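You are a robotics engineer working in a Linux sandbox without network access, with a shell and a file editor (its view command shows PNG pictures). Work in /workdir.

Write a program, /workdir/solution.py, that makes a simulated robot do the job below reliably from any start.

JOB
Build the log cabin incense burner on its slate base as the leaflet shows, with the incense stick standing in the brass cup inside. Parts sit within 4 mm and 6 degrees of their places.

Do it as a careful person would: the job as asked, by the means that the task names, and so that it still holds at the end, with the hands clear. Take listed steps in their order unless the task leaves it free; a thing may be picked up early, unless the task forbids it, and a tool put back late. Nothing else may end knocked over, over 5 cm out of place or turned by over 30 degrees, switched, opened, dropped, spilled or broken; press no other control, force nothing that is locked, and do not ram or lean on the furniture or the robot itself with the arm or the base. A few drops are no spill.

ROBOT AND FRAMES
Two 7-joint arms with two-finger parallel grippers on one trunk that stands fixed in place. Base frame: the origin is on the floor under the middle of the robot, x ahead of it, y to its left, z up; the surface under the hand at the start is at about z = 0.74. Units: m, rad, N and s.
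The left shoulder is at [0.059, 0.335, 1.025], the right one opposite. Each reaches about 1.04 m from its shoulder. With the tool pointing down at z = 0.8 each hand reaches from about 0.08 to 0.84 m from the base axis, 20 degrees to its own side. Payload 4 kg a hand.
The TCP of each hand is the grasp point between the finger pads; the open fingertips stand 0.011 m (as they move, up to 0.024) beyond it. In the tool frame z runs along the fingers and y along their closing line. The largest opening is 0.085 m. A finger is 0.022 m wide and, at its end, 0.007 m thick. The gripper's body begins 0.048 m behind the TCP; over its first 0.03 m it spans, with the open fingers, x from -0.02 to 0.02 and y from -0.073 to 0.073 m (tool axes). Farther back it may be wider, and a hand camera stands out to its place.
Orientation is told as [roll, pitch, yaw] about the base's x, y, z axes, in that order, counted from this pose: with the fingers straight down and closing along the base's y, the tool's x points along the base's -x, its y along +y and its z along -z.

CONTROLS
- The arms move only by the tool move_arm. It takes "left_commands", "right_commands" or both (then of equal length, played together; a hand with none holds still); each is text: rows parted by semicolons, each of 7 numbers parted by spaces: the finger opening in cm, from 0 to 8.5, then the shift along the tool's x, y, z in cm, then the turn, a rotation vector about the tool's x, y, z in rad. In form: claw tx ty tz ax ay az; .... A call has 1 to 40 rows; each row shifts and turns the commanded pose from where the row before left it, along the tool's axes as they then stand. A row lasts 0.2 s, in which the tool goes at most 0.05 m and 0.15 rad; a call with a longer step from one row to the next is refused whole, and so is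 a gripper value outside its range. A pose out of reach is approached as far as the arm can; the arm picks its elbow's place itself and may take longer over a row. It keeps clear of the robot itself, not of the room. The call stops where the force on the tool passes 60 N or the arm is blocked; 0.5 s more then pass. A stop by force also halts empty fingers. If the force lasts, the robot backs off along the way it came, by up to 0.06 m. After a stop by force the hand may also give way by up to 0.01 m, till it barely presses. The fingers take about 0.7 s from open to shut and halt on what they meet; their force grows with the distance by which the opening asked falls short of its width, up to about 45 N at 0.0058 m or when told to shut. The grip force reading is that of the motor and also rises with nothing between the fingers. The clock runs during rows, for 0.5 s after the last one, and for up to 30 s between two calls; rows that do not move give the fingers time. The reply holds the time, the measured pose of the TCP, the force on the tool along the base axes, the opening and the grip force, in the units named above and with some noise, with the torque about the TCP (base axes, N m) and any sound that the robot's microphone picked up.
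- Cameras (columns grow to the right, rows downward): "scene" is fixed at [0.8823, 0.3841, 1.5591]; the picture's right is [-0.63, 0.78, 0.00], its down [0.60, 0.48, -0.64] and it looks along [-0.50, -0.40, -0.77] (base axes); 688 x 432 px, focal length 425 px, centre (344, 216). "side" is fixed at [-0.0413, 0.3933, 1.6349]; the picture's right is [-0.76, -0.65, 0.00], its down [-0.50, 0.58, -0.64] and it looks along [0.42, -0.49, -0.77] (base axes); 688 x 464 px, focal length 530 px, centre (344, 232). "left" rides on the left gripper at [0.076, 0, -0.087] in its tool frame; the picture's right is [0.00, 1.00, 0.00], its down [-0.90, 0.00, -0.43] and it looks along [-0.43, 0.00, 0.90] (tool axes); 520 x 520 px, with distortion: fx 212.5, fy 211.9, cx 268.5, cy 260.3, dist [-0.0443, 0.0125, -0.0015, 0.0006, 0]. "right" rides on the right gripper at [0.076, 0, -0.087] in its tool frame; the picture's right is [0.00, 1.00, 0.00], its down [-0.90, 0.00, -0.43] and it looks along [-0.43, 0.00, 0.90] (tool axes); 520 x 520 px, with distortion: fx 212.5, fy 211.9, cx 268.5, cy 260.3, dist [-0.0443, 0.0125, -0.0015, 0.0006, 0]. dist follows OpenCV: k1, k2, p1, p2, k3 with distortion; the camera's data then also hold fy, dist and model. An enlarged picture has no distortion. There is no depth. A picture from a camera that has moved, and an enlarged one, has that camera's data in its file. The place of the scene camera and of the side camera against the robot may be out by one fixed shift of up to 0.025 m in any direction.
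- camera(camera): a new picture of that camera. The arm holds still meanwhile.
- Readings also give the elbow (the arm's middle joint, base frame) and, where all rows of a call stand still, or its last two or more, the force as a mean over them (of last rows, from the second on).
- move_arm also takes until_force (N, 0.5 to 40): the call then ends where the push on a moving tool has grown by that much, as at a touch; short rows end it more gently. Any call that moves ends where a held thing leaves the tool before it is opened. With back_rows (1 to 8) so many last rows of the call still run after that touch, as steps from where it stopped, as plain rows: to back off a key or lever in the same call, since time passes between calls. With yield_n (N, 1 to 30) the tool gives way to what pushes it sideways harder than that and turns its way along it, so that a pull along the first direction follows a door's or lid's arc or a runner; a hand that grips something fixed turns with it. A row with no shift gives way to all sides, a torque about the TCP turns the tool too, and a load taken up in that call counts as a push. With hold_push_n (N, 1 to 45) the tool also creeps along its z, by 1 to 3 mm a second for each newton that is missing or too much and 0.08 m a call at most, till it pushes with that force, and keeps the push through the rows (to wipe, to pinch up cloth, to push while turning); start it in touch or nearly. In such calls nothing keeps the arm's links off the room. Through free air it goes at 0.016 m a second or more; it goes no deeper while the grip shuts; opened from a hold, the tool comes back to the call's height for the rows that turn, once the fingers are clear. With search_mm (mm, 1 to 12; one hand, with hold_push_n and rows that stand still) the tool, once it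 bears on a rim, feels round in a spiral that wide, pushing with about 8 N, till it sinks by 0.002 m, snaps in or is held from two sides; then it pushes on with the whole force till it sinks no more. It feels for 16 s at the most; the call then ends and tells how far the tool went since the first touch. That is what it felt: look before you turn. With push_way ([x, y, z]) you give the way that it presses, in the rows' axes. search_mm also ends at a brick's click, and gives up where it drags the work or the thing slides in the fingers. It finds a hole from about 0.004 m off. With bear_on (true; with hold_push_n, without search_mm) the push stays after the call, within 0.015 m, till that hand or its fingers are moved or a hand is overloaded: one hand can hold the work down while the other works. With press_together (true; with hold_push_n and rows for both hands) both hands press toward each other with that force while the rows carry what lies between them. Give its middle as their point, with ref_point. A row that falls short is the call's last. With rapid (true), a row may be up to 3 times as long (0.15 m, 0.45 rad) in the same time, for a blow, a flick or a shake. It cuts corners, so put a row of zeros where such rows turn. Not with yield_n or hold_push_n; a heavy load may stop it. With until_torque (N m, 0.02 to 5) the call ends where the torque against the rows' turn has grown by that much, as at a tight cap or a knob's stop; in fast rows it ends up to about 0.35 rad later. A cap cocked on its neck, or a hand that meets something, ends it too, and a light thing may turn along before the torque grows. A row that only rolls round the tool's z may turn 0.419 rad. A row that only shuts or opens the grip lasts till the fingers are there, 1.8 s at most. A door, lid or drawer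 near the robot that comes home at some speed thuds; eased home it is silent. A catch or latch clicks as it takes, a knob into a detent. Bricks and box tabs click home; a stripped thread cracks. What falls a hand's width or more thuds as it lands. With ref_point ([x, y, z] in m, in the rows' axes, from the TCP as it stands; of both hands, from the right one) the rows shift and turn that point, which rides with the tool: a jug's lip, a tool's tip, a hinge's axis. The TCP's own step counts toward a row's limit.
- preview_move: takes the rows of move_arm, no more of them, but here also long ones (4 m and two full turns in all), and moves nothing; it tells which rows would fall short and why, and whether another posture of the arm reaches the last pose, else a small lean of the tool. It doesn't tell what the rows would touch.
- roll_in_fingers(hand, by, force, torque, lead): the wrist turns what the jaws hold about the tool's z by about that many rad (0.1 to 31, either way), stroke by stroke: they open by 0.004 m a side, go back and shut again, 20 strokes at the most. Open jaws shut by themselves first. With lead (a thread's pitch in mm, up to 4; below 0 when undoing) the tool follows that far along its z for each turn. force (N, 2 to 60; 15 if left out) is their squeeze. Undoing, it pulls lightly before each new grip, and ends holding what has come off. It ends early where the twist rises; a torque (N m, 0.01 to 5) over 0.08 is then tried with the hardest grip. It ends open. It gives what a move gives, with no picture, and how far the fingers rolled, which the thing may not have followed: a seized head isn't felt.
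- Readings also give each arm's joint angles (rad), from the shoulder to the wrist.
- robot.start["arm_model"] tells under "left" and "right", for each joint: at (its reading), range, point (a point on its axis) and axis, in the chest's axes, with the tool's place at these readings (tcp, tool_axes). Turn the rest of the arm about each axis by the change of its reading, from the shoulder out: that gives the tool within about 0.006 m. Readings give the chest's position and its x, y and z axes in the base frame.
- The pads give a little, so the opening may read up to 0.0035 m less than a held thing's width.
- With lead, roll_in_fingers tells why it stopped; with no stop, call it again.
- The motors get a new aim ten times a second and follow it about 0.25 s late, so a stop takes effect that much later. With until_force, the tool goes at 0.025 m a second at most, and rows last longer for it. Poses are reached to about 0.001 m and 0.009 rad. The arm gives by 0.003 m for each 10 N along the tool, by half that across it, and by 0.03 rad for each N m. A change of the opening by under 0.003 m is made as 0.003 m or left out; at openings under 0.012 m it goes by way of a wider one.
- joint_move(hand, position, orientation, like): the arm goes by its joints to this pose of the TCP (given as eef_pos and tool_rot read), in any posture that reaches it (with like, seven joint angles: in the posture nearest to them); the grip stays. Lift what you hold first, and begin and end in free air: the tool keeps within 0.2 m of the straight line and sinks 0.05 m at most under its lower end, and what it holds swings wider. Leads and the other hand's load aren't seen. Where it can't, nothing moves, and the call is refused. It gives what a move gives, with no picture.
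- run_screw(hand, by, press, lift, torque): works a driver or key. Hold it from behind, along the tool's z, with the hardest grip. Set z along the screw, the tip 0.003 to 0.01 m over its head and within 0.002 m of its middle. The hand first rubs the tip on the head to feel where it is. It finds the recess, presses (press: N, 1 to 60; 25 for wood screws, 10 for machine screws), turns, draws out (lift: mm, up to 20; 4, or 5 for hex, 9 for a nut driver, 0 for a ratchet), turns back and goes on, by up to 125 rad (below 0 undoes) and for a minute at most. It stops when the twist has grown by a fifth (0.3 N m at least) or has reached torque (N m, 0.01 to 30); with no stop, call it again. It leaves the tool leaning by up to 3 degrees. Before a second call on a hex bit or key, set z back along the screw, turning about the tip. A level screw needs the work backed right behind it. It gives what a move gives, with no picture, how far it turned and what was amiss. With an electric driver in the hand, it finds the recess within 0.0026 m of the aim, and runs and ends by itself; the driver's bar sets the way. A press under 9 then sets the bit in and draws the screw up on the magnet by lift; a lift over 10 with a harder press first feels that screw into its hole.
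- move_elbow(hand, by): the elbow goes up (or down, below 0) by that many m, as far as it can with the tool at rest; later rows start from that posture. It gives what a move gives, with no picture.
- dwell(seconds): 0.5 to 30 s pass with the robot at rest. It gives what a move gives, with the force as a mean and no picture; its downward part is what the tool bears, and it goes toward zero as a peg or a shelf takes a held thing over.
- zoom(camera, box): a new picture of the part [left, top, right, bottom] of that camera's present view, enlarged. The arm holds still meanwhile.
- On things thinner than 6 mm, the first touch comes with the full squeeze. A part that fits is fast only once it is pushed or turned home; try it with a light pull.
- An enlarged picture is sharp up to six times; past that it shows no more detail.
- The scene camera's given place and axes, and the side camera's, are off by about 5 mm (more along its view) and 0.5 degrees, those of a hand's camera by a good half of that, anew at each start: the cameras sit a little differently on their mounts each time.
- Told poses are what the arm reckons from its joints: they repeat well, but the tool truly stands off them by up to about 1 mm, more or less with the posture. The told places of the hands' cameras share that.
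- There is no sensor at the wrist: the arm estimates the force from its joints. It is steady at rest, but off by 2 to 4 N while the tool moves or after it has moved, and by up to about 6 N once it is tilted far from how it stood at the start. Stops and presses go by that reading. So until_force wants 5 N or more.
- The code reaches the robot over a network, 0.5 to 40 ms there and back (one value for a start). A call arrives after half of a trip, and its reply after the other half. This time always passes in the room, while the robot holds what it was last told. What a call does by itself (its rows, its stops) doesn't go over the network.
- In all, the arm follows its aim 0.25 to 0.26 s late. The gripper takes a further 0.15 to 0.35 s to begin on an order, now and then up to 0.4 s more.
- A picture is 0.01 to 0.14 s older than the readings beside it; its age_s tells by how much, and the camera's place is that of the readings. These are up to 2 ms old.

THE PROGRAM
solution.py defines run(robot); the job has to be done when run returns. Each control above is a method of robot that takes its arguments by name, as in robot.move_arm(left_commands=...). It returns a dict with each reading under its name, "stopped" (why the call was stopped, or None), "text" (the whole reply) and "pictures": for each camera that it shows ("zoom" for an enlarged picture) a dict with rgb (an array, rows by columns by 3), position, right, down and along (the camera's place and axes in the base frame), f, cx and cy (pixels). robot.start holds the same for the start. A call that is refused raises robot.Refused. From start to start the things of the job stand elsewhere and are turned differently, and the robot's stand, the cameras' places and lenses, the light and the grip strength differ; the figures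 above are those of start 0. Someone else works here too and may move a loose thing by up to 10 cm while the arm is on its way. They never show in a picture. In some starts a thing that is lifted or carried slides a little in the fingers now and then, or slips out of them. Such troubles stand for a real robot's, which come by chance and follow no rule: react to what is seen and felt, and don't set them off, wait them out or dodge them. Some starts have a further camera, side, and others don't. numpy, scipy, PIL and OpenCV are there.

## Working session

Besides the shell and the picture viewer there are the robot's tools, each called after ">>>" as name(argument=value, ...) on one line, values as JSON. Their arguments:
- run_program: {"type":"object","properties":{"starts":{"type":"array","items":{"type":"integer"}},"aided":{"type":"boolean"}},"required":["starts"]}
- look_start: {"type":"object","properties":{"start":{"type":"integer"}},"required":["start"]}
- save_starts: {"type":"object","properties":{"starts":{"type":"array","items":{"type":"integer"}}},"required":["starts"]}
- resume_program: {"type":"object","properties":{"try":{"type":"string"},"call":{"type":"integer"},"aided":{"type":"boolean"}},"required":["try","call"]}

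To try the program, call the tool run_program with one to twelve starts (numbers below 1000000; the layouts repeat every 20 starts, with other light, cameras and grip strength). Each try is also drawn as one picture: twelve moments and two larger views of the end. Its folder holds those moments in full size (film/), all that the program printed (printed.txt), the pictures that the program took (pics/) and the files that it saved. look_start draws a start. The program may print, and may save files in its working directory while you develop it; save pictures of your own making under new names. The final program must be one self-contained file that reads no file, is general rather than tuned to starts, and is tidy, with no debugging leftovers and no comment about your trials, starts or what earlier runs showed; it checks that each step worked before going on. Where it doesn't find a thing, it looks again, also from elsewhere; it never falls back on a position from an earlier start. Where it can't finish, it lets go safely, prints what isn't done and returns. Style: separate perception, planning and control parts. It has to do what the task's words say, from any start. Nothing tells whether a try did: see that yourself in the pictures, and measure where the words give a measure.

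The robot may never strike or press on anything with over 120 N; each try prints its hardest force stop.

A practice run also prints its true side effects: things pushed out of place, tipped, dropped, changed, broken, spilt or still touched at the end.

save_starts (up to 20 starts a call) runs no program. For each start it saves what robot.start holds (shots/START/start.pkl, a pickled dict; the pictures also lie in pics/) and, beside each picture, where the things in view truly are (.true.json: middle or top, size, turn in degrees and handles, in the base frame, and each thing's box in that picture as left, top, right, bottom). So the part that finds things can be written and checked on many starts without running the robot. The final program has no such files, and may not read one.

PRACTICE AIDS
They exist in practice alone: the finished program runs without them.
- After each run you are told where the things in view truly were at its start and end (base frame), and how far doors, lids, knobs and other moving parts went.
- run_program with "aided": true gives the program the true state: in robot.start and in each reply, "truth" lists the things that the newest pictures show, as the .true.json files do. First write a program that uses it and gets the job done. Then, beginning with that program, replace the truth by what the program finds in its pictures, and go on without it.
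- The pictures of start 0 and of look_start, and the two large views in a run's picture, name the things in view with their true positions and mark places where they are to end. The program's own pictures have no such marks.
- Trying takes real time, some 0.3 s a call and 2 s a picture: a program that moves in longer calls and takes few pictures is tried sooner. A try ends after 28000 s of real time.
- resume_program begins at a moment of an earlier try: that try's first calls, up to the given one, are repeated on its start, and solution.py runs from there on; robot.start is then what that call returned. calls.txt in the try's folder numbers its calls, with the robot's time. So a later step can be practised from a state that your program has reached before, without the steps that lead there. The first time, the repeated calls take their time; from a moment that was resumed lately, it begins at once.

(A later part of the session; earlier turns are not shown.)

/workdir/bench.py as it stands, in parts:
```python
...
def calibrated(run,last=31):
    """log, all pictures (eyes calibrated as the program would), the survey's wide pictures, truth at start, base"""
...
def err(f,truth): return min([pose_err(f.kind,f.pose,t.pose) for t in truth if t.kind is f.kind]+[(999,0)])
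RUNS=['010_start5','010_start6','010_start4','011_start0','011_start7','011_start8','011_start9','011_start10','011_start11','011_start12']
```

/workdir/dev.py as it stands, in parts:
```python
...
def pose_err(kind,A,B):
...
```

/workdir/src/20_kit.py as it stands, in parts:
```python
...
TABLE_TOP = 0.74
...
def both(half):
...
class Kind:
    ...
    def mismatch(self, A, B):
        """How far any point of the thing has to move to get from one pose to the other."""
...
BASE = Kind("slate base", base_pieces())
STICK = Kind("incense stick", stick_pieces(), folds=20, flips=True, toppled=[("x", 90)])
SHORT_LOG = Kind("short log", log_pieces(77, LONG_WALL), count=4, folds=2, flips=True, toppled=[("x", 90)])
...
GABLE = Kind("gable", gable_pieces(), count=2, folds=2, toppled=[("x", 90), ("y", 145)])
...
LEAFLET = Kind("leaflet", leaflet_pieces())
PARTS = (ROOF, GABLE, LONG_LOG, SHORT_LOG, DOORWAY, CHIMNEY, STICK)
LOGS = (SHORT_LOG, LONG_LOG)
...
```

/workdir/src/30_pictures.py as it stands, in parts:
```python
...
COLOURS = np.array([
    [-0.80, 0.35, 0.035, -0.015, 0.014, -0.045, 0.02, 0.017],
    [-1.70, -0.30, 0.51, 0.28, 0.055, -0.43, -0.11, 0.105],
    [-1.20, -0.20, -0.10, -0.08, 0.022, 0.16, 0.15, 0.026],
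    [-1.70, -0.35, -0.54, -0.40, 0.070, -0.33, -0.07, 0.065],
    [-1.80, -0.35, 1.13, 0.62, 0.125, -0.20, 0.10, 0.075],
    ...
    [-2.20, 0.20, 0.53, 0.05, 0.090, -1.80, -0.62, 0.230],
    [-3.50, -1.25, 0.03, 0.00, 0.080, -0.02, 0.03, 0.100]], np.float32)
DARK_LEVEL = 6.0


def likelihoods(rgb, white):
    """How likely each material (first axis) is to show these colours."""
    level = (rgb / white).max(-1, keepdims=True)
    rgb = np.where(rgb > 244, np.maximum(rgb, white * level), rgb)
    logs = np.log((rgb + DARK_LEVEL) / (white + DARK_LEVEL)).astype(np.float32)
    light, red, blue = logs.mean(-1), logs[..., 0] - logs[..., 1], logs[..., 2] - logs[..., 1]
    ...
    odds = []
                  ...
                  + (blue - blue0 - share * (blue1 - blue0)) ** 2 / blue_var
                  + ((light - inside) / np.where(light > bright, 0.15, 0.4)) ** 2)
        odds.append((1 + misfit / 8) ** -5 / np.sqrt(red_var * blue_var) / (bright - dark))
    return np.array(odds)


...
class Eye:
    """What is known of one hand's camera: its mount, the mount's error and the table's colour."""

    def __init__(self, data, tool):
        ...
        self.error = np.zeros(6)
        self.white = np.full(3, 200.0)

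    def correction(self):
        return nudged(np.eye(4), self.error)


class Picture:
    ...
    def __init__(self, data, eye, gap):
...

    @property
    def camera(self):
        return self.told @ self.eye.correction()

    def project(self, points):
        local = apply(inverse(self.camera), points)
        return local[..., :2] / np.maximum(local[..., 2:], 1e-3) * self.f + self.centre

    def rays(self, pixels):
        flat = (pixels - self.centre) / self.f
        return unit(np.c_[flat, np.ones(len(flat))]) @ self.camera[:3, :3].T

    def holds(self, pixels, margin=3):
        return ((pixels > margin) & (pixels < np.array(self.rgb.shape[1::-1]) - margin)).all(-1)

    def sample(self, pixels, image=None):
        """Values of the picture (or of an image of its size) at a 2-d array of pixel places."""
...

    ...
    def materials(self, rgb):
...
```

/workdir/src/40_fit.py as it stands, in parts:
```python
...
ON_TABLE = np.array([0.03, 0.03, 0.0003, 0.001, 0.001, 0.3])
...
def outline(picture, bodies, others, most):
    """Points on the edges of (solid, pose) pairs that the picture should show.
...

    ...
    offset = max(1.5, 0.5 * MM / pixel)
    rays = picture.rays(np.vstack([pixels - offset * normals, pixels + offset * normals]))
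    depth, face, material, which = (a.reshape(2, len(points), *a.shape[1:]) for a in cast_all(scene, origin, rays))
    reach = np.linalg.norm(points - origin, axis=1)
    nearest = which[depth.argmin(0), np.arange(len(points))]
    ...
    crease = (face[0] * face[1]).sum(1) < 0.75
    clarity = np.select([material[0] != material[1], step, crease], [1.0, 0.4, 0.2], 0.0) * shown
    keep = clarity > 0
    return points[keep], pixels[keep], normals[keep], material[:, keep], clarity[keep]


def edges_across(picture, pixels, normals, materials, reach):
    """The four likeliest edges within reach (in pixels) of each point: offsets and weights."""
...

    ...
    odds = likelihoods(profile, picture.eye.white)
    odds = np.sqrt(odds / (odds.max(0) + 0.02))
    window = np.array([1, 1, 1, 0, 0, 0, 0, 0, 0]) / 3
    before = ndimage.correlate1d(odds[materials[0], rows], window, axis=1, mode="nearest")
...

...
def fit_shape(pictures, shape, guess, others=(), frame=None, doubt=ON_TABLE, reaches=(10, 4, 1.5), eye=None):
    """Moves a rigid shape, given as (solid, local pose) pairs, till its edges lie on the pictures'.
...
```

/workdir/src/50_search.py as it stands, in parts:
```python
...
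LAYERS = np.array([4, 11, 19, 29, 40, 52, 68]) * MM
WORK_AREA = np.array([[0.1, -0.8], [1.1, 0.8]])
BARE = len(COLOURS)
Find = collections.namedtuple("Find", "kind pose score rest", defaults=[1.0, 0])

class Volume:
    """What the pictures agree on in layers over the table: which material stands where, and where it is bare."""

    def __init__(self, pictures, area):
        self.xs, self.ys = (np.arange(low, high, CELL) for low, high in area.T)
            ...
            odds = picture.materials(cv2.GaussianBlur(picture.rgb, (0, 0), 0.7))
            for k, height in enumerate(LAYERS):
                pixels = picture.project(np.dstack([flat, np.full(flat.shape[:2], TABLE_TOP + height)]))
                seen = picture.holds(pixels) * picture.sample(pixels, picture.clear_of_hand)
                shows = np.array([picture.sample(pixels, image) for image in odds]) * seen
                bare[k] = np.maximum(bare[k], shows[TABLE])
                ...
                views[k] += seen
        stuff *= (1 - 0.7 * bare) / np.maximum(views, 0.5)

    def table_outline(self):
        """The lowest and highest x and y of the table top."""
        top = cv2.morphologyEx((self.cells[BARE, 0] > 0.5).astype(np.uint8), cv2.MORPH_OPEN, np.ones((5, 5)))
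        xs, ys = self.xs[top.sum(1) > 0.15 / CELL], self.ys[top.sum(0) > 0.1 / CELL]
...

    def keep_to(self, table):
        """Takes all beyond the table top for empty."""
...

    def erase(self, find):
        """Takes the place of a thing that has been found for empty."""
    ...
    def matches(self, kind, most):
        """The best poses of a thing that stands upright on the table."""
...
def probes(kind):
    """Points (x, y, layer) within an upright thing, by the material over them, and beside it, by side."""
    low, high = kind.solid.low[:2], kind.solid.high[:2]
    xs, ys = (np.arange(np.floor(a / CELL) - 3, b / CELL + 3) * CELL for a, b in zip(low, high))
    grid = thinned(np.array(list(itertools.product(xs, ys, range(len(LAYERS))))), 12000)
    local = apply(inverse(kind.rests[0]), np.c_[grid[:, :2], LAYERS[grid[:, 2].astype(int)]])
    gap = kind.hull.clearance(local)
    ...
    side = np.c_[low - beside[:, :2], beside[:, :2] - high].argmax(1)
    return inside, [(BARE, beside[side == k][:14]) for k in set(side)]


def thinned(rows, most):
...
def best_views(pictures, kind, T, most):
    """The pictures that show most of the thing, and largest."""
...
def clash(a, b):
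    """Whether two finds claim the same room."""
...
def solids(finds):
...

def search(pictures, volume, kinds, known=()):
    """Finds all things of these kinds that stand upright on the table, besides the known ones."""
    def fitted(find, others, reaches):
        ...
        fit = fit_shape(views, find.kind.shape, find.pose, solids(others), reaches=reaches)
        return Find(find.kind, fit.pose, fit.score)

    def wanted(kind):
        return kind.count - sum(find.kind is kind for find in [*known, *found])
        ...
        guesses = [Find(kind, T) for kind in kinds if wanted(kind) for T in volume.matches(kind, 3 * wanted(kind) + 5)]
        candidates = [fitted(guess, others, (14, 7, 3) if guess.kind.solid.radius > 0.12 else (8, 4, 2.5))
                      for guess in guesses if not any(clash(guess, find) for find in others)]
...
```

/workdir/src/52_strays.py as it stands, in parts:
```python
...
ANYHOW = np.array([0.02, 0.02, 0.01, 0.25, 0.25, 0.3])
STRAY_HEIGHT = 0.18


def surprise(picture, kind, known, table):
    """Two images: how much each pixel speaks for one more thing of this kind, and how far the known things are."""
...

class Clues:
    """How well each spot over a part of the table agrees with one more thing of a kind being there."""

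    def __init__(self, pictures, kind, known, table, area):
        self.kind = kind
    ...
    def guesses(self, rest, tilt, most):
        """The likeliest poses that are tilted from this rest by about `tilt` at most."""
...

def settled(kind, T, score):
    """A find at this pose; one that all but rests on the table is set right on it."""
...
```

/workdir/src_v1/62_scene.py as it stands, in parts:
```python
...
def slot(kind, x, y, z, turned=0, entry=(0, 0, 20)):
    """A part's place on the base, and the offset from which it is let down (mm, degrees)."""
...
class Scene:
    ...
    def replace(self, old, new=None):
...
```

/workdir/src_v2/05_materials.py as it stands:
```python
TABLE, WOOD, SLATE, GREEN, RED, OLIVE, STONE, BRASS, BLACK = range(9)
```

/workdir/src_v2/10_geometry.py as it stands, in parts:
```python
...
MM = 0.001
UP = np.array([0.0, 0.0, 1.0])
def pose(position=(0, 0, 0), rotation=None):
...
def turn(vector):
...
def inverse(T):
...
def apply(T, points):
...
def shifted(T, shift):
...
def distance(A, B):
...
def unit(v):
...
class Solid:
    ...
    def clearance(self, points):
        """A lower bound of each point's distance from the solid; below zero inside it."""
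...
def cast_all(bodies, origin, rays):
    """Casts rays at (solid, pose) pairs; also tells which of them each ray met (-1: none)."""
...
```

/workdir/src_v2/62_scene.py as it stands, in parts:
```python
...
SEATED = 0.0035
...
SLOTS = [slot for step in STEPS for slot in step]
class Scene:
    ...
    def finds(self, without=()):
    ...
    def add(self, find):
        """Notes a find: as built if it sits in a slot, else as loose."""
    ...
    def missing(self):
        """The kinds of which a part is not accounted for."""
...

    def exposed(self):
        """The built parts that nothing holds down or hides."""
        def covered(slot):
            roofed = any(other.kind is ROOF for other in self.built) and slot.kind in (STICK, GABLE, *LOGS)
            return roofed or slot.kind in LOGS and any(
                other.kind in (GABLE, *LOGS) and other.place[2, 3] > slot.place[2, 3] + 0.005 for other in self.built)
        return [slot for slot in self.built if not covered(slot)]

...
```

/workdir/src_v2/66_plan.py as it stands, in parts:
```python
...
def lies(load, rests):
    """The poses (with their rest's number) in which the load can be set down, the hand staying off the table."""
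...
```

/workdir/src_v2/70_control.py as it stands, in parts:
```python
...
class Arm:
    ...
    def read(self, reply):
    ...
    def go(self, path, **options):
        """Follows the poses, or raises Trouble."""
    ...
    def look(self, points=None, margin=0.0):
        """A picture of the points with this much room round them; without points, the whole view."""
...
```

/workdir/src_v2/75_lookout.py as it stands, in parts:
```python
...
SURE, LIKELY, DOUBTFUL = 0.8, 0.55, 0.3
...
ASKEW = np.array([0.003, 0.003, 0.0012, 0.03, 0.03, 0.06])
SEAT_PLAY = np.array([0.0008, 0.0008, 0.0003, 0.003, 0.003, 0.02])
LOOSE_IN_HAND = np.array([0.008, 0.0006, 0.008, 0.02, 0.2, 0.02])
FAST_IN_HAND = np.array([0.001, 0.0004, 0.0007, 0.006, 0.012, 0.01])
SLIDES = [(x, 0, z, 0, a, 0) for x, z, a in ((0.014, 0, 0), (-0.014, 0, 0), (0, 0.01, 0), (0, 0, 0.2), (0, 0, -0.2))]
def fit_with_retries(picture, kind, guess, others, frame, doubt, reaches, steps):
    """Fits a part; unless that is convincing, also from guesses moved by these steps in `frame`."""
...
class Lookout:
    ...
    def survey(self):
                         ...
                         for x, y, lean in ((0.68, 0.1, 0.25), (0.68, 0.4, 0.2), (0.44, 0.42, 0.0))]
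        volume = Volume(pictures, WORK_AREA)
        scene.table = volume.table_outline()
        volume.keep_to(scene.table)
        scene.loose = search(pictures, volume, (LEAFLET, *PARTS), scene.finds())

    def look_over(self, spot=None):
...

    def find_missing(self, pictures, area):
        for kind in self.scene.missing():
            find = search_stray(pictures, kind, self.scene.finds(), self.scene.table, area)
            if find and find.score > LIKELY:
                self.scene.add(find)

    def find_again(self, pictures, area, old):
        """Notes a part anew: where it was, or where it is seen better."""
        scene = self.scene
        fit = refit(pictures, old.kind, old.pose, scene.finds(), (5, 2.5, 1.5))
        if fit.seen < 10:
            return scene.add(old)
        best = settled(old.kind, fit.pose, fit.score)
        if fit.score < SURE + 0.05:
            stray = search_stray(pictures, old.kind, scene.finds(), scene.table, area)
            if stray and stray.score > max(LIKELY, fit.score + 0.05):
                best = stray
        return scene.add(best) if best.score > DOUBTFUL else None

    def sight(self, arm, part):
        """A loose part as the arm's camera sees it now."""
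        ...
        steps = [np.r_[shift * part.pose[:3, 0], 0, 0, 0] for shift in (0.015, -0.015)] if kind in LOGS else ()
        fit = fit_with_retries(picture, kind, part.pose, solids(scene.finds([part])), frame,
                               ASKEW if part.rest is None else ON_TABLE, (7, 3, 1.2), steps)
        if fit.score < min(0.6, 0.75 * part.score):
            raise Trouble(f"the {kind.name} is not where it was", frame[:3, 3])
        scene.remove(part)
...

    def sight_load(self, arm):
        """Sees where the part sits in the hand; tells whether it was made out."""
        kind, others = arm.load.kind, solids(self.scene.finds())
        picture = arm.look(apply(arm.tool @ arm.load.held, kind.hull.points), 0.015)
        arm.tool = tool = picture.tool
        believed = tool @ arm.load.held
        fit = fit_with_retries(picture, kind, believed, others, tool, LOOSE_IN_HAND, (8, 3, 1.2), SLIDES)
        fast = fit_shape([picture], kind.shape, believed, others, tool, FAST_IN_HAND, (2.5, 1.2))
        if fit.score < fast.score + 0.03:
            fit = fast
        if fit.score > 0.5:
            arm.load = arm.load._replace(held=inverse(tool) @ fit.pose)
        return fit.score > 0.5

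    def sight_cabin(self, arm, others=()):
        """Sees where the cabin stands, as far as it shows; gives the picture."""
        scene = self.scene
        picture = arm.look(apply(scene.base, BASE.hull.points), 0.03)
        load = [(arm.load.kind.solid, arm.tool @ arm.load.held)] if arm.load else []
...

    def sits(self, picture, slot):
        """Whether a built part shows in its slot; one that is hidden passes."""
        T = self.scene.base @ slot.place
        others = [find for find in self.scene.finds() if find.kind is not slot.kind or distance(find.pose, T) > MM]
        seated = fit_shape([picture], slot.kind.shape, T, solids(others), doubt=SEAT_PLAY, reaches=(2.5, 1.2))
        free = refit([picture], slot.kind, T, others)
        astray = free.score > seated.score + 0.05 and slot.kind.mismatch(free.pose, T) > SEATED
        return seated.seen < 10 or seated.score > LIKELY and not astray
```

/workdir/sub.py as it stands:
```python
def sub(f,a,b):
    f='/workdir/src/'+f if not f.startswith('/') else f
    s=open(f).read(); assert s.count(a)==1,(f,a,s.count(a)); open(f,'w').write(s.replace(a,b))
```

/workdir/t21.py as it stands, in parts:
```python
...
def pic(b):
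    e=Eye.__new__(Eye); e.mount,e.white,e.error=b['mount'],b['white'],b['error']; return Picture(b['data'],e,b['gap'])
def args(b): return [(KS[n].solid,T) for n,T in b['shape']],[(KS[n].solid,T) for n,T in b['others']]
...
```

View /workdir/m1.png

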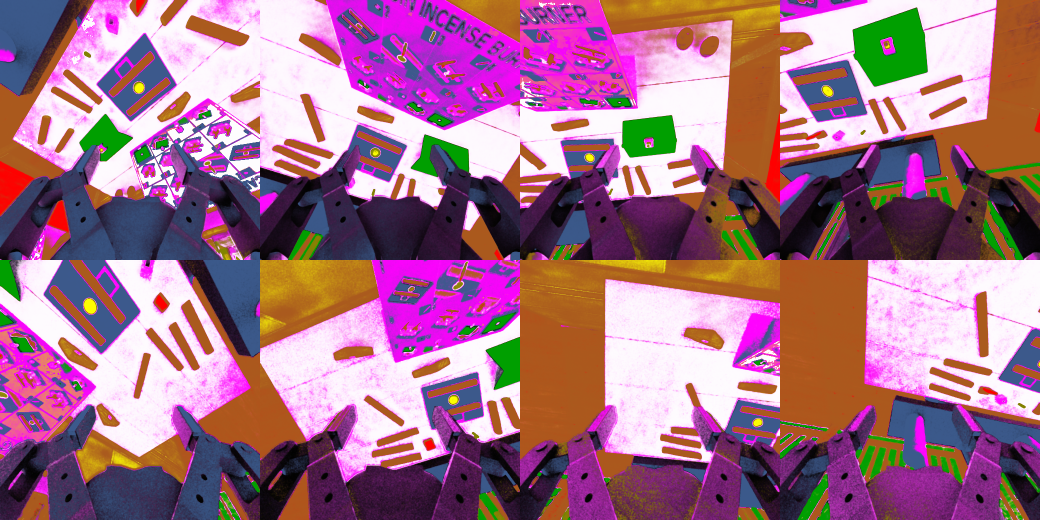

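```bash
cd /workdir && python3 - <<'EOF'
from sub import sub
sub('05_materials.py','BLACK = range(9)','BLACK, FLOOR = range(10)')
sub('30_pictures.py','''    rgb = np.where(rgb > 244, np.maximum(rgb, white * level), rgb)
''','''    clipped = (rgb > 244) & (rgb.min(-1, keepdims=True) < 250)
    rgb = np.where(clipped, np.maximum(rgb, white * level), rgb)
''')
sub('30_pictures.py','[-3.50, -1.25, 0.03, 0.00, 0.080, -0.02, 0.03, 0.100]','[-3.50, -1.25, 0.08, 0.00, 0.040, -0.02, 0.05, 0.050]')
sub('30_pictures.py','np.where(light > bright, 0.15, 0.4)','np.where(light > bright, 0.15, 0.3)')
sub('30_pictures.py','''DARK_LEVEL = 6.0
''','''DARK_LEVEL = 6.0
WORK_AREA = np.array([[0.1, -0.8], [1.1, 0.8]])
''')
sub('50_search.py','''WORK_AREA = np.array([[0.1, -0.8], [1.1, 0.8]])
''','')
sub('30_pictures.py','''    """What is known of one hand's camera: its mount, the mount's error and the table's colour."""''','''    """What is known of one hand's camera: its mount, the mount's error, and the table's colour and outline."""''')
sub('30_pictures.py','''        self.white = np.full(3, 200.0)
''','''        self.white = np.full(3, 200.0)
        self.table = WORK_AREA
''')
sub('30_pictures.py','''    def holds(self''','''    def expect(self, bodies, pixels):
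        """What should show at these pixels, as `cast_all` tells it; beyond the table's edge it is the floor."""
        origin, rays = self.camera[:3, 3], self.rays(pixels)
        depth, normal, material, which = cast_all(bodies, origin, rays)
        ground = origin[:2] + rays[:, :2] * (TABLE_TOP - origin[2]) / np.minimum(rays[:, 2:], -1e-3)
        low, high = self.eye.table
        material[(which < 0) & ((ground < low + 0.004) | (ground > high - 0.004)).any(1)] = FLOOR
        return depth, normal, material, which

    def holds(self''')
sub('40_fit.py','''    rays = picture.rays(np.vstack([pixels - offset * normals, pixels + offset * normals]))
    depth, face, material, which = (a.reshape(2, len(points), *a.shape[1:]) for a in cast_all(scene, origin, rays))
''','''    sides = picture.expect(scene, np.vstack([pixels - offset * normals, pixels + offset * normals]))
    depth, face, material, which = (a.reshape(2, len(points), *a.shape[1:]) for a in sides)
''')
sub('40_fit.py','''    clarity = np.select([material[0] != material[1], step, crease], [1.0, 0.4, 0.2], 0.0) * shown
''','''    floor = (material == FLOOR).any(0)
    clarity = np.select([floor, material[0] != material[1], step, crease], [0.4, 1.0, 0.4, 0.2], 0.0) * shown
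''')
sub('40_fit.py','''    odds = np.sqrt(odds / (odds.max(0) + 0.02))
''','''    odds = np.concatenate([np.sqrt(odds / (odds.max(0) + 0.02)), np.full_like(odds[:1], 0.7)])
''')
sub('50_search.py','''def search(pictures''','''def ends_agree(pictures, find, others):
    """Whether a log's ends are where the wood ends; long and short logs differ in little else."""
    if find.kind not in LOGS:
        return True
    for end in both(1):
        steps = itertools.product((-12, -9, -6, 7, 10, 13), (-4, 0, 4), (0,))
        points = apply(find.pose, (np.array(list(steps)) * MM + [find.kind.solid.high[0], 0, 0]) * end)
        within, beyond = [], []
        for picture in pictures:
            pixels = picture.project(points)
            _, _, material, which = picture.expect([*solids([find, *others]), picture.hand], pixels)
            seen = picture.holds(pixels) & (picture.sample(pixels[None], picture.clear_of_hand)[0] > 0.5)
            wood = picture.materials(picture.sample(pixels[None])[0])[WOOD]
            for shares, these in ((within, which == 0), (beyond, np.isin(material, (TABLE, SLATE)))):
                if np.sum(these & seen) > 3:
                    shares.append(wood[these & seen].mean())
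        if within and np.median(within) < 0.35 or beyond and min(beyond) > 0.65:
            return False
    return True


def search(pictures''')
sub('50_search.py','''        return Find(find.kind, fit.pose, fit.score)

    def wanted''','''        find = Find(find.kind, fit.pose, fit.score)
        return find if ends_agree(views, find, others) else find._replace(score=0.0)

    def wanted''')
sub('50_search.py','(14, 7, 3) if guess','(24, 12, 6, 3) if guess')
EOF
sed -i "s/e.mount,e.white,e.error=b\['mount'\],b\['white'\],b\['error'\]/e.mount,e.white,e.error,e.table=b['mount'],b['white'],b['error'],WORK_AREA/" t21.py
cat > t26.py <<'EOF'
from bench import *
for run in sys.argv[1:] or RUNS:
    L,P,W,truth,base=calibrated(run); t1=time.time()
    V=Volume(W,WORK_AREA); table=V.table_outline(); V.keep_to(table)
    for p in W: p.eye.table=table
    F=search(W,V,(LEAFLET,*PARTS),[base])
    missed=[t for t in truth if t.kind is not BASE and not any(f.kind is t.kind and pose_err(f.kind,f.pose,t.pose)[0]<6 for f in F)]
    print(run,'t %.0f'%(time.time()-t1),np.round(table.ravel(),2),len(F),*['%s %.2f %.0f/%.0f;'%(f.kind.name.split()[0],f.score,*err(f,truth)) for f in F if f.score<0.8 or err(f,truth)[0]>3],*['MISSED %s %s'%(t.kind.name,np.round(t.pose[:2,3],2)) for t in missed],flush=True)
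EOF
export OMP_NUM_THREADS=1 OPENBLAS_NUM_THREADS=1; (python3 t21.py > /tmp/a.txt & python3 t26.py; wait); cat /tmp/a.txt
```

```text
010_start5 t 6 [ 0.22 -0.7   0.93  0.59] 15 leaflet 0.95 3/0; long 0.76 2/0; long 0.74 3/0; long 0.69 3/1;
010_start6 t 6 [ 0.22 -0.6   0.98  0.69] 15 leaflet 0.88 4/0; doorway 0.79 1/2; long 0.77 1/0; chimney 0.75 1/1; long 0.69 1/1; long 0.69 1/0;
010_start4 t 6 [ 0.27 -0.6   0.98  0.69] 15 leaflet 0.98 4/0; chimney 0.76 1/1;
011_start0 t 6 [ 0.22 -0.64  0.93  0.64] 15 short 0.94 3/0; leaflet 0.96 3/0; long 0.78 1/0; long 0.78 1/0; short 0.71 0/0; long 0.68 2/0;
011_start7 t 7 [ 0.27 -0.69  0.98  0.6 ] 14 incense 0.79 1/0; doorway 0.80 0/0; chimney 0.79 1/2; MISSED leaflet [0.84 0.02]
011_start8 t 5 [ 0.32 -0.69  1.03  0.6 ] 15 leaflet 0.98 4/1; long 0.78 2/0;
011_start9 t 6 [ 0.27 -0.7   0.98  0.59] 15 leaflet 0.98 4/0; long 0.78 1/0; long 0.78 2/1; long 0.73 2/0;
011_start10 t 6 [ 0.32 -0.7   1.1   0.59] 15 leaflet 0.87 3/0; doorway 0.72 1/2; short 0.80 121/38; chimney 0.72 1/0; MISSED short log [0.34 0.02]
011_start11 t 5 [ 0.32 -0.7   1.03  0.6 ] 15 leaflet 0.82 3/0; chimney 0.79 1/0; long 0.80 2/0;
011_start12 t 7 [ 0.22 -0.69  1.    0.6 ] 13 incense 0.79 1/0; MISSED gable [0.79 0.23] MISSED leaflet [ 0.78 -0.13]
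sight       chimney   n 6 old 0.65 0.87 new 0.65 0.96 wrong 0.05 0.09 moved 0.1
sight       doorway   n 4 old 0.96 0.98 new 0.98 0.98 wrong 0.18 0.34 moved 0.0
sight       gable     n 8 old 0.90 0.97 new 0.94 0.98 wrong 0.07 0.75 moved 0.0
sight       incense s n 5 old 0.76 0.97 new 0.97 0.97 wrong 0.10 0.20 moved 0.0
sight       long log  n11 old 0.74 0.98 new 0.89 0.97 wrong 0.05 0.82 moved 0.1
sight       roof      n 4 old 0.92 0.96 new 0.90 0.95 wrong 0.35 0.61 moved 0.0
sight       short log n10 old 0.97 0.98 new 0.98 0.99 wrong 0.05 0.89 moved 0.2
sight_cabin slate bas n53 old 0.67 0.89 new 0.62 0.89 wrong 0.11 0.83 moved 0.8
sight_load  chimney   n10 old 0.40 0.76 new 0.56 0.92 wrong 0.11 0.31 moved 8.1
sight_load  doorway   n10 old 0.56 0.92 new 0.80 0.93 wrong 0.05 0.43 moved 7.2
sight_load  gable     n14 old 0.89 0.96 new 0.85 0.91 wrong 0.06 0.44 moved 0.1
sight_load  incense s n17 old 0.33 0.74 new 0.39 0.66 wrong 0.11 0.17 moved 0.8
sight_load  long log  n15 old 0.74 0.95 new 0.84 0.93 wrong 0.06 0.87 moved 0.1
sight_load  roof      n 8 old 0.91 0.95 new 0.90 0.94 wrong 0.06 0.67 moved 0.0
sight_load  short log n15 old 0.91 0.96 new 0.91 0.95 wrong 0.02 0.89 moved 0.2
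sits        chimney   n 2 old 0.96 0.96 new 0.94 0.95 wrong 0.03 0.04 moved 0.0
sits        doorway   n 6 old 0.77 0.86 new 0.64 0.84 wrong 0.06 0.39 moved 0.3
sits        gable     n 8 old 0.86 0.96 new 0.80 0.91 wrong 0.06 0.51 moved 0.1
sits        incense s n 8 old 0.68 0.78 new 0.75 0.82 wrong 0.13 0.22 moved 0.2
sits        long log  n 6 old 0.79 0.99 new 0.79 0.94 wrong 0.07 0.87 moved 0.1
sits        roof      n 1 old 0.92 0.92 new 0.86 0.86 wrong 0.02 0.02 moved 0.0
sits        short log n 3 old 0.97 0.98 new 0.93 0.96 wrong 0.08 0.11 moved 0.0
```

```bash
cd /workdir && cat > t27.py <<'EOF'
from bench import *
rng=np.random.default_rng(0)
for run in ('011_start12','011_start7','011_start10','011_start8'):
    L,P,W,truth,base=calibrated(run); lf=[t for t in truth if t.kind is LEAFLET][0]
    print(run,np.round(W[0].eye.white),np.round(W[4].eye.white))
    for p in W[:3]+W[4:6]:
        u,v=np.meshgrid(np.arange(0,520,5)+.5,np.arange(0,400,5)+.5); px=np.c_[u.ravel(),v.ravel()]; p.eye.table=np.array([[.35,-.55],[.9,.55]])
        d,n,m,w=p.expect(solids([lf]+truth)+[p.hand],px); c=p.sample(px[None])[0]; ok=p.sample(px[None],p.clear_of_hand)[0]>.5
        t=c[(m==TABLE)&ok]; q=c[(w==0)&ok]; q=q[q.sum(1)>=np.percentile(q.sum(1),60)] if len(q) else q
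        print('   table B/white p50 %.2f p99 %.2f'%tuple(np.percentile(t[:,2],[50,99])/p.eye.white[2]),'paper',len(q) and np.median(q,0),len(q) and np.round(p.materials(q)[[TABLE,STONE]].mean(1),2))
EOF
python3 t27.py
```

```text
011_start12 [234. 211. 174.] [212. 191. 156.]
   table B/white p50 0.99 p99 1.15 paper [255. 252. 232.] [0.99 0.01]
   table B/white p50 0.87 p99 0.98 paper [235. 221. 202.] [0.   0.76]
   table B/white p50 0.90 p99 1.08 paper [252. 237. 216.] [0.13 0.59]
   table B/white p50 0.98 p99 1.14 paper [248. 235. 215.] [0.01 0.51]
   table B/white p50 0.94 p99 1.10 paper [233. 221. 201.] [0.   0.87]
011_start7 [196. 189. 168.] [179. 171. 154.]
   table B/white p50 0.96 p99 1.13 paper [227. 228. 224.] [0.01 0.96]
   table B/white p50 0.92 p99 1.11 paper [219. 219. 215.] [0.01 0.94]
   table B/white p50 0.86 p99 1.09 paper [210. 210. 205.] [0.02 0.86]
   table B/white p50 1.01 p99 1.21 paper [213. 211. 211.] [0.01 0.96]
   table B/white p50 1.01 p99 1.22 paper [219. 218. 219.] [0.01 0.96]
011_start10 [243. 223. 195.] [199. 187. 162.]
   table B/white p50 1.01 p99 1.18 paper [255. 255. 242.] [0.99 0.01]
   table B/white p50 0.99 p99 1.18 paper [255. 255. 244.] [0.84 0.02]
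   table B/white p50 0.94 p99 1.13 paper [255. 248. 231.] [0.72 0.26]
   table B/white p50 1.01 p99 1.14 paper [226. 218. 203.] [0.07 0.92]
   table B/white p50 1.03 p99 1.22 paper [237. 229. 213.] [0.09 0.9 ]
011_start8 [197. 164. 130.] [171. 163. 139.]
   table B/white p50 0.98 p99 1.14 paper [215. 184. 159.] [0.02 0.96]
   table B/white p50 0.90 p99 1.09 paper [209. 179. 154.] [0.04 0.93]
   table B/white p50 0.89 p99 1.11 paper [208. 177. 152.] [0.03 0.9 ]
   table B/white p50 0.97 p99 1.15 paper [193. 190. 175.] [0.02 0.96]
   table B/white p50 1.00 p99 1.23 paper [206. 203. 187.] [0.03 0.96]
```

```bash
cd /workdir && python3 - <<'EOF'
from sub import sub
sub('50_search.py','''BARE = len(COLOURS)
''','''PRINTED, BARE = len(COLOURS), len(COLOURS) + 1
''')
sub('50_search.py','''    def __init__(self, pictures, area):''','''    def __init__(self, pictures, area, screens=()):''')
sub('50_search.py','''            for k, height in enumerate(LAYERS):''','''            odds = [*odds, odds[[STONE, SLATE, GREEN]].sum(0)]
            clear = picture.clear_of_hand * picture.spread(picture.expect(solids(screens), picture.grid)[3] < 0)
            for k, height in enumerate(LAYERS):''')
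sub('50_search.py','picture.holds(pixels) * picture.sample(pixels, picture.clear_of_hand)\n                shows','picture.holds(pixels) * picture.sample(pixels, clear)\n                shows')
sub('50_search.py','''        stuff *= (1 - 0.7 * bare) / np.maximum(views, 0.5)
''','''        stuff /= np.maximum(views, 0.5)
        stuff[WOOD:PRINTED] *= 1 - 0.7 * bare
''')
sub('50_search.py','''    return inside, [(BARE, beside[side == k][:14]) for k in set(side)]
''','''    if kind is LEAFLET:
        return [(PRINTED, grid[within])], [(TABLE, beside[side == k][:14]) for k in set(side)]
    return inside, [(BARE, beside[side == k][:14]) for k in set(side)]
''')
sub('30_pictures.py','''    def holds(self''','''    @property
    def grid(self):
        """The middles of the picture's blocks of 3 by 3 pixels."""
        height, width = self.rgb.shape[:2]
        return np.stack(np.meshgrid(np.arange(0, width, 3), np.arange(0, height, 3)), -1).reshape(-1, 2) + 1.5

    def spread(self, values):
        """An image of the picture's size from a value for each point of the grid."""
        height, width = self.rgb.shape[:2]
        small = values.reshape(-1, (width + 2) // 3).astype(np.float32)
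        return cv2.resize(small, None, fx=3, fy=3, interpolation=cv2.INTER_NEAREST)[:height, :width]

    def holds(self''')
EOF
cat > t26.py <<'EOF'
from bench import *
for run in sys.argv[1:] or RUNS:
    L,P,W,truth,base=calibrated(run); t1=time.time()
    lf=search(W,Volume(W,WORK_AREA),[LEAFLET],[base])
    V=Volume(W,WORK_AREA,lf); table=V.table_outline(); V.keep_to(table)
    for p in W: p.eye.table=table
    F=lf+search(W,V,PARTS,[base]+lf)
    missed=[t for t in truth if t.kind is not BASE and not any(f.kind is t.kind and pose_err(f.kind,f.pose,t.pose)[0]<6 for f in F)]
    print(run,'t %.0f'%(time.time()-t1),np.round(table.ravel(),2),len(F),*['%s %.2f %.0f/%.0f;'%(f.kind.name.split()[0],f.score,*err(f,truth)) for f in F if f.score<0.7 or err(f,truth)[0]>4 or f.kind is LEAFLET],*['MISSED %s %s'%(t.kind.name,np.round(t.pose[:2,3],2)) for t in missed],flush=True)
EOF
export OMP_NUM_THREADS=1 OPENBLAS_NUM_THREADS=1; (python3 t26.py 010_start5 010_start6 010_start4 011_start0 011_start7 > /tmp/a.txt & python3 t26.py 011_start{8,9,10,11,12}; wait); cat /tmp/a.txt
```

```text
011_start8 t 8 [ 0.32 -0.69  1.03  0.6 ] 15 leaflet 0.66 4/179;
011_start9 t 8 [ 0.27 -0.7   0.98  0.59] 14 MISSED leaflet [ 0.86 -0.04]
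011_start10 t 9 [ 0.32 -0.7   1.1   0.59] 14 short 0.80 121/38; MISSED short log [0.34 0.02] MISSED leaflet [ 0.88 -0.08]
011_start11 t 8 [ 0.32 -0.7   1.03  0.6 ] 14 MISSED leaflet [ 0.9  -0.04]
011_start12 t 8 [ 0.22 -0.69  1.    0.6 ] 13 MISSED gable [0.79 0.23] MISSED leaflet [ 0.78 -0.13]
010_start5 t 9 [ 0.22 -0.7   0.93  0.59] 14 long 0.69 3/1; MISSED leaflet [0.79 0.06]
010_start6 t 9 [ 0.22 -0.6   0.98  0.69] 14 long 0.69 1/1; long 0.69 1/0; MISSED leaflet [ 0.79 -0.04]
010_start4 t 9 [ 0.27 -0.6   0.98  0.69] 14 MISSED leaflet [0.86 0.05]
011_start0 t 9 [ 0.22 -0.64  0.93  0.64] 14 long 0.68 2/0; MISSED leaflet [ 0.8  -0.04]
011_start7 t 8 [ 0.27 -0.69  0.98  0.6 ] 14 MISSED leaflet [0.84 0.02]
```

```bash
cd /workdir && python3 - <<'EOF'
from sub import sub
sub('50_search.py','''    grid = thinned(np.array(list(itertools.product(xs, ys, range(len(LAYERS))))), 12000)
''','''    if kind is LEAFLET:
        ys = ys[ys < low[1] + 0.025]
    grid = thinned(np.array(list(itertools.product(xs, ys, range(len(LAYERS))))), 12000)
''')
sub('50_search.py','''    """Points (x, y, layer) within an upright thing, by the material over them, and beside it, by side."""''','''    """Points (x, y, layer) within an upright thing, by the material over them, and beside it, by side.

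    Of the leaflet only the front counts, as it hides all behind that.
    """''')
EOF
export OMP_NUM_THREADS=1 OPENBLAS_NUM_THREADS=1; (python3 t26.py 010_start5 010_start6 010_start4 011_start0 011_start7 > /tmp/a.txt & python3 t26.py 011_start{8,9,10,11,12}; wait); cat /tmp/a.txt
```

```text
011_start8 t 7 [ 0.32 -0.69  1.03  0.6 ] 15 leaflet 0.95 4/1;
011_start9 t 7 [ 0.27 -0.7   0.98  0.59] 15 leaflet 0.93 4/0;
011_start10 t 7 [ 0.32 -0.7   1.03  0.59] 15 leaflet 0.84 4/0; short 0.80 121/38; MISSED short log [0.34 0.02]
011_start11 t 7 [ 0.32 -0.7   1.03  0.6 ] 15 leaflet 0.80 3/0;
011_start12 t 7 [ 0.22 -0.69  0.93  0.6 ] 14 leaflet 0.90 2/0; MISSED gable [0.79 0.23]
010_start5 t 7 [ 0.22 -0.7   0.93  0.59] 15 leaflet 0.89 3/0; long 0.69 3/1;
010_start6 t 7 [ 0.22 -0.6   0.93  0.69] 15 leaflet 0.85 4/0; long 0.69 1/1; long 0.69 1/0;
010_start4 t 7 [ 0.27 -0.6   0.98  0.69] 15 leaflet 0.94 4/0;
011_start0 t 7 [ 0.22 -0.64  0.93  0.64] 15 leaflet 0.92 3/0; long 0.68 2/0;
011_start7 t 6 [ 0.27 -0.69  0.98  0.6 ] 15 leaflet 0.94 4/0;
```

```bash
cd /workdir && cat > t25.py <<'EOF'
from bench import *
ims=[]
for run,kind,xy in (('011_start12',GABLE,(.79,.23)),('011_start10',SHORT_LOG,(.34,.02))):
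    L,P,W,truth,base=calibrated(run)
    lf=search(W,Volume(W,WORK_AREA),[LEAFLET],[base]); V=Volume(W,WORK_AREA,lf); table=V.table_outline(); V.keep_to(table)
    for p in W: p.eye.table=table
    t=min([t for t in truth if t.kind is kind],key=lambda t:np.hypot(*(t.pose[:2,3]-xy)))
    rest=[f for f in truth if f is not t]
    ims.append(np.dstack([V.cells[WOOD,1],V.cells[STONE,1],V.cells[BARE,1]])[::-1,::-1][10:215,20:380]*255)
    for f in rest: V.erase(f)
    for m in V.matches(kind,8):
        views=best_views(W,kind,m,3); f=fit_shape(views,kind.shape,m,solids(rest),reaches=(8,4,2.5))
        print(np.round(m[:2,3],3),np.round(pose_err(kind,m,t.pose)),'%.2f n%d'%(f.score,f.seen),ends_agree(views,Find(kind,f.pose),rest))
    views=best_views(W,kind,t.pose,3); f=fit_shape(views,kind.shape,t.pose,solids(rest),reaches=(8,4,2.5)); print('truth',f.score,f.seen,ends_agree(views,Find(kind,f.pose),rest))
cv2.imwrite('m1.png',cv2.resize(np.hstack(ims).astype(np.uint8),None,fx=1.5,fy=1.5))
EOF
python3 t25.py
```

```text
[ 0.284 -0.692] [1049.   78.] 0.31 n4 True
[ 0.72  -0.692] [922.  78.] 0.04 n13 True
[ 0.644 -0.692] [931.  78.] 0.20 n2 True
[ 0.62  -0.692] [935.  78.] 0.19 n3 True
[ 0.308 -0.692] [1037.   78.] 0.23 n4 True
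[ 0.684 -0.692] [926.  78.] 0.04 n11 True
[0.668 0.596] [387.  84.] 0.24 n4 True
[0.692 0.596] [380.  84.] 0.31 n4 True
truth 0.903270145852798 118.232 True
[0.344 0.016] [1. 1.] 0.65 n145 True
[0.312 0.516] [501.   7.] 0.48 n9 True
[ 0.348 -0.024] [40.  7.] 0.43 n200 False
[ 0.38 -0.7 ] [717.  80.] 0.37 n7 True
[ 0.308 -0.496] [513.   7.] 0.77 n36 True
[ 0.308 -0.428] [445.   7.] 0.80 n38 True
[ 0.308 -0.452] [469.   7.] 0.81 n38 True
[0.328 0.056] [43. 10.] 0.46 n98 False
truth 0.6645708330173701 143.216 True
```

View /workdir/m1.png

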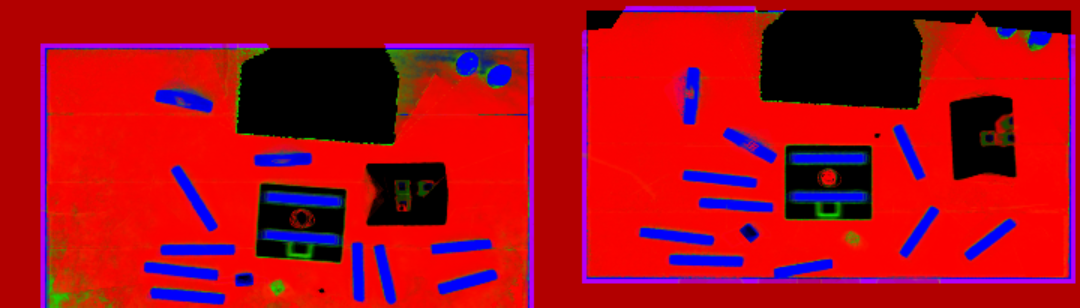

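```bash
cd /workdir && python3 - <<'EOF'
from sub import sub
s=open('src/50_search.py').read()
a=s.index('    def keep_to'); b=s.index('    def erase')
s=s[:a]+s[b:]
open('src/50_search.py','w').write(s)
sub('50_search.py','picture.grid)[3] < 0)','picture.grid)[2] == TABLE)')
sub('50_search.py','''        stuff[WOOD:PRINTED] *= 1 - 0.7 * bare
''','''        stuff[WOOD:PRINTED] *= 1 - 0.7 * bare
        bare[views < 0.5] = 0.5
''')
sub('50_search.py','self.cells[BARE, 0] > 0.5)','self.cells[BARE, 0] > 0.6)')
sub('75_lookout.py','''        volume = Volume(pictures, WORK_AREA)
        scene.table = volume.table_outline()
        volume.keep_to(scene.table)
        scene.loose = search(pictures, volume, (LEAFLET, *PARTS), scene.finds())
''','''        leaflet = search(pictures, Volume(pictures, WORK_AREA), [LEAFLET], scene.finds())
        scene.table = Volume(pictures, WORK_AREA, leaflet).table_outline()
        for arm in self.crew.arms:
            arm.eye.table = scene.table
        scene.loose = leaflet + search(pictures, Volume(pictures, WORK_AREA, leaflet), PARTS, scene.finds() + leaflet)
''')
EOF
sed -i 's/    V=Volume(W,WORK_AREA,lf); table=V.table_outline(); V.keep_to(table)/    table=Volume(W,WORK_AREA,lf).table_outline()/; s/F=lf+search(W,V,PARTS/F=lf+search(W,Volume(W,WORK_AREA,lf),PARTS/' t26.py
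export OMP_NUM_THREADS=1 OPENBLAS_NUM_THREADS=1; (python3 t26.py 010_start5 010_start6 010_start4 011_start0 011_start7 > /tmp/a.txt & python3 t26.py 011_start{8,9,10,11,12}; wait); cat /tmp/a.txt
```

```text
011_start8 t 8 [ 0.32 -0.69  1.03  0.6 ] 15 leaflet 0.95 4/1;
011_start9 t 8 [ 0.27 -0.7   0.98  0.59] 15 leaflet 0.93 4/0;
011_start10 t 9 [ 0.32 -0.7   1.03  0.59] 15 leaflet 0.84 4/0; short 0.61 1/0;
011_start11 t 8 [ 0.32 -0.7   1.03  0.6 ] 15 leaflet 0.80 3/0;
011_start12 t 8 [ 0.22 -0.69  0.93  0.59] 15 leaflet 0.90 2/0;
010_start5 t 9 [ 0.22 -0.7   0.93  0.59] 15 leaflet 0.89 3/0; long 0.69 3/1;
010_start6 t 9 [ 0.22 -0.6   0.93  0.69] 15 leaflet 0.85 4/0; long 0.69 1/1; long 0.69 1/0;
010_start4 t 8 [ 0.27 -0.6   0.98  0.69] 15 leaflet 0.94 4/0;
011_start0 t 9 [ 0.22 -0.64  0.93  0.64] 15 leaflet 0.92 3/0; long 0.68 2/0;
011_start7 t 8 [ 0.27 -0.69  0.98  0.6 ] 15 leaflet 0.94 4/0;
```

```bash
cd /workdir && python3 - <<'EOF'
from sub import sub
s=open('src/52_strays.py').read()
a=s.index('def surprise'); b=s.index('class Clues')
s=s[:a]+'''def surprise(picture, kind, known):
    """Two images: how much each pixel speaks for one more thing of this kind, and how far the known things are."""
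    depth, _, material, _ = picture.expect(solids(known), picture.grid)
    expected = cv2.dilate(picture.spread(np.isin(material, [*kind.solid.materials, FLOOR])), np.ones((4, 4)))
    odds = picture.materials(cv2.GaussianBlur(picture.rgb, (0, 0), 0.7))
    shows = odds[np.unique(kind.solid.materials)].sum(0)
    return shows * (1 - expected) - 1.5 * (odds.sum(0) - shows), picture.spread(np.minimum(depth, 9))


'''+s[b:]
a=s.index('def settled')
s=s[:a]+'''def resting(kind, T):
    """The poses near this one in which the part rests on the table, each with its rest's number."""
    middle = apply(T, kind.solid.middle)
    for number, rest in enumerate(kind.rests):
        R = max(((T @ S @ inverse(rest))[:3, :3] for S in kind.symmetries), key=lambda R: R[2, 2])
        level = pose(TABLE_TOP * UP, turn(np.arctan2(R[1, 0] - R[0, 1], R[0, 0] + R[1, 1]) * UP)) @ rest
        off = middle - apply(level, kind.solid.middle)
        if R[2, 2] > 0.55 and abs(off[2]) < 0.015:
            yield number, shifted(level, off * [1, 1, 0])


def propped(find, known):
    """Whether a part in this pose stays above the table and touches something."""
    points = apply(find.pose, find.kind.skin)
    gaps = [other.kind.solid.clearance(apply(inverse(other.pose), points)).min() for other in known
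            if distance(find.pose, other.pose) < 2 * (find.kind.solid.radius + other.kind.solid.radius)]
    return points[:, 2].min() > TABLE_TOP - 0.004 and min(gaps, default=1) < 0.005


def refit(pictures, kind, T, known, doubt=ANYHOW, reaches=(9, 4, 2)):
    frame = pose(apply(T, kind.solid.middle))
    return fit_shape(best_views(pictures, kind, T, 4), kind.shape, T, solids(known), frame, doubt, reaches)


def explain(pictures, kind, T, known, places):
    """The likeliest find near this pose: seated in one of the places, resting on the table or, if that
    fits clearly better, propped up anyhow. Its score is zero if none of these can be."""
    free = refit(pictures, kind, T, known, reaches=(6, 3, 1.5))
    askew = Find(kind, free.pose, free.score - 0.05 - 0.6 / np.sqrt(free.seen + 1), None)
    finds = [askew] if propped(askew, known) else []
    for number, level in resting(kind, T):
        fit = refit(pictures, kind, level, known, ON_TABLE, (8, 3, 1.5))
        finds.append(Find(kind, fit.pose, fit.score, number))
    finds = [find for find in finds if not any(clash(find, other) for other in known)]
    finds += [Find(kind, place, refit(pictures, kind, place, known, SEAT_PLAY, (2.5, 1.2)).score, None)
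              for place in places if kind.mismatch(place, T) < 0.015]
    finds = [find for find in finds if ends_agree(pictures, find, known)]
    return max(finds, key=lambda find: find.score, default=Find(kind, T, 0.0))


def search_stray(pictures, kind, known, places, area):
    """The best find of one more part of this kind, however it lies."""
    clues = Clues(pictures, kind, known, area)
    fits = [refit(pictures, kind, T, known) for rest in kind.rests for tilt in (0.0, 0.9)
            for T in clues.guesses(rest, tilt, 5)]
    finds = [explain(pictures, kind, fit.pose, known, places) for fit in sorted(fits, key=lambda fit: -fit.score)[:6]]
    return max(finds, key=lambda find: find.score, default=Find(kind, np.eye(4), 0.0))
'''
s=s.replace('STRAY_HEIGHT = 0.18','SEAT_PLAY = np.array([0.0008, 0.0008, 0.0004, 0.003, 0.003, 0.02])\nSTRAY_HEIGHT = 0.18')
s=s.replace('kind, known, table, area)','kind, known, area)').replace('surprise(picture, kind, known, table)','surprise(picture, kind, known)')
open('src/52_strays.py','w').write(s)

sub('62_scene.py','''            return roofed or slot.kind in LOGS and any(
                other.kind in (GABLE, *LOGS) and other.place[2, 3] > slot.place[2, 3] + 0.005 for other in self.built)
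''','''            return roofed or slot.kind in LOGS and any(
                other.kind is GABLE or other.kind in LOGS and other.place[2, 3] > slot.place[2, 3] for other in self.built)
''')
sub('62_scene.py','''    def exposed(self):''','''    def places(self, kind):
        """Where parts of this kind are still to go."""
        return [self.base @ slot.place for slot in SLOTS if slot.kind is kind and slot not in self.built]

    def exposed(self):''')

s=open('src/75_lookout.py').read()
a=s.index('    def find_missing'); b=s.index('    def sight(self')
s=s[:a]+'''    def find_missing(self, pictures, area):
        scene = self.scene
        for kind in scene.missing():
            find = search_stray(pictures, kind, scene.finds(), scene.places(kind), area)
            if find.score > LIKELY:
                scene.add(find)

    def find_again(self, pictures, area, old):
        """Notes a part anew: about where it was or, if it does not show there, where it does."""
        scene, kind = self.scene, old.kind
        if refit(pictures, kind, old.pose, scene.finds(), SEAT_PLAY, (2,)).seen < 10:
            return scene.add(old)
        best = explain(pictures, kind, old.pose, scene.finds(), scene.places(kind))
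        if best.score < LIKELY:
            stray = search_stray(pictures, kind, scene.finds(), scene.places(kind), area)
            if stray.score > max(LIKELY, best.score + 0.15):
                best = stray
        return scene.add(best) if best.score > DOUBTFUL else None

'''+s[b:]
a=s.index('    def sight_load'); b=s.index('    def sight_cabin')
s=s[:a]+'''    def sight_load(self, arm):
        """Sees where the part sits in the hand: as before, sunk a little, or moved anyhow between the
        pads, whichever is the least change that fits. Tells whether it was made out."""
        kind, others = arm.load.kind, solids(self.scene.finds())
        picture = arm.look(apply(arm.tool @ arm.load.held, kind.hull.points), 0.015)
        arm.tool = tool = picture.tool
        believed = tool @ arm.load.held
        down = unit(tool[2, 1] * tool[:3, 1] - UP)
        frame = pose(tool[:3, 3], np.c_[np.cross(tool[:3, 1], down), tool[:3, 1], down])
        fits = [fit_shape([picture], kind.shape, believed, others, frame, FAST_IN_HAND, (2.5, 1.2)),
                fit_shape([picture], kind.shape, believed, others, frame, SUNK_IN_HAND, (8, 3, 1.2)),
                fit_with_retries(picture, kind, believed, others, frame, LOOSE_IN_HAND, (8, 3, 1.2), SLIDES)]
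        fit = fits[np.argmax([fit.score - penalty for fit, penalty in zip(fits, (0.0, 0.02, 0.05))])]
        if fit.score > DOUBTFUL:
            arm.load = arm.load._replace(held=inverse(tool) @ fit.pose)
        return fit.score > DOUBTFUL

'''+s[b:]
a=s.index('    def sits')
s=s[:a]+'''    def sits(self, picture, slot):
        """Whether a built part shows in its slot; one that is hidden passes."""
        kind, place = slot.kind, self.scene.base @ slot.place
        others = [find for find in self.scene.finds() if find.kind is not kind or distance(find.pose, place) > MM]
        if refit([picture], kind, place, others, SEAT_PLAY, (2,)).seen < 10:
            return True
        best = explain([picture], kind, place, others, [place])
        return best.score > 0.45 and kind.mismatch(best.pose, place) < SEATED
'''
s=s.replace('''SEAT_PLAY = np.array([0.0008, 0.0008, 0.0003, 0.003, 0.003, 0.02])
''','')
s=s.replace('''FAST_IN_HAND =''','''SUNK_IN_HAND = np.array([0.001, 0.0004, 0.008, 0.006, 0.012, 0.01])
FAST_IN_HAND =''')
s=s.replace('''        if fit.score < min(0.6, 0.75 * part.score):
''','''        if fit.score < min(0.6, 0.75 * part.score) or not ends_agree([picture], part._replace(pose=fit.pose), others):
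''').replace('''        fit = fit_with_retries(picture, kind, part.pose, solids(scene.finds([part])), frame,''','''        others = scene.finds([part])
        fit = fit_with_retries(picture, kind, part.pose, solids(others), frame,''')
open('src/75_lookout.py','w').write(s)
EOF
cat > t28.py <<'EOF'
from t21 import *
low=[b for b in B if b['who']=='sight_load' and b['shape'][0][0] in('incense stick','chimney') and b['score']>.25]; R=[]
for b in low:
    p=pic(b); shape,others=args(b); f=fit_shape([p],shape,b['guess'],others,b['frame'],FAST_IN_HAND,(2.5,1.2)); R.append((f.score,b,p,f,shape,others))
R.sort(key=lambda r:r[0]); ims=[]
for s,b,p,f,shape,others in R[:6]:
    print(b['run'],b['call'],round(s,2)); body=[(shape[0][0],f.pose)]
    pts,px,nr,mat,cl=outline(p,body,others,450); pixel=distance(p.camera,f.pose)/p.f
    off,w=edges_across(p,px,nr,mat,np.full(len(px),1.2*MM/pixel)); met=np.minimum((w*(np.abs(off)*pixel<.6*MM+pixel)).max(1)/.25,1)
    im=bgr(np.clip(255*(p.rgb/255)**.6,0,255)).copy()
    for (u,v),m,c in zip(px,met,cl): cv2.circle(im,(int(u),int(v)),2 if c==1 else 1,(0,int(255*m),int(255*(1-m))),-1)
    ims.append(im[90:430,90:430])
cv2.imwrite('m1.png',np.vstack([np.hstack(ims[:3]),np.hstack(ims[3:])]))
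EOF
python3 t28.py
```

```text
011_start9 37 0.39
011_start0 42 0.52
011_start9 60 0.53
011_start11 42 0.58
011_start9 55 0.61
011_start11 282 0.62
```

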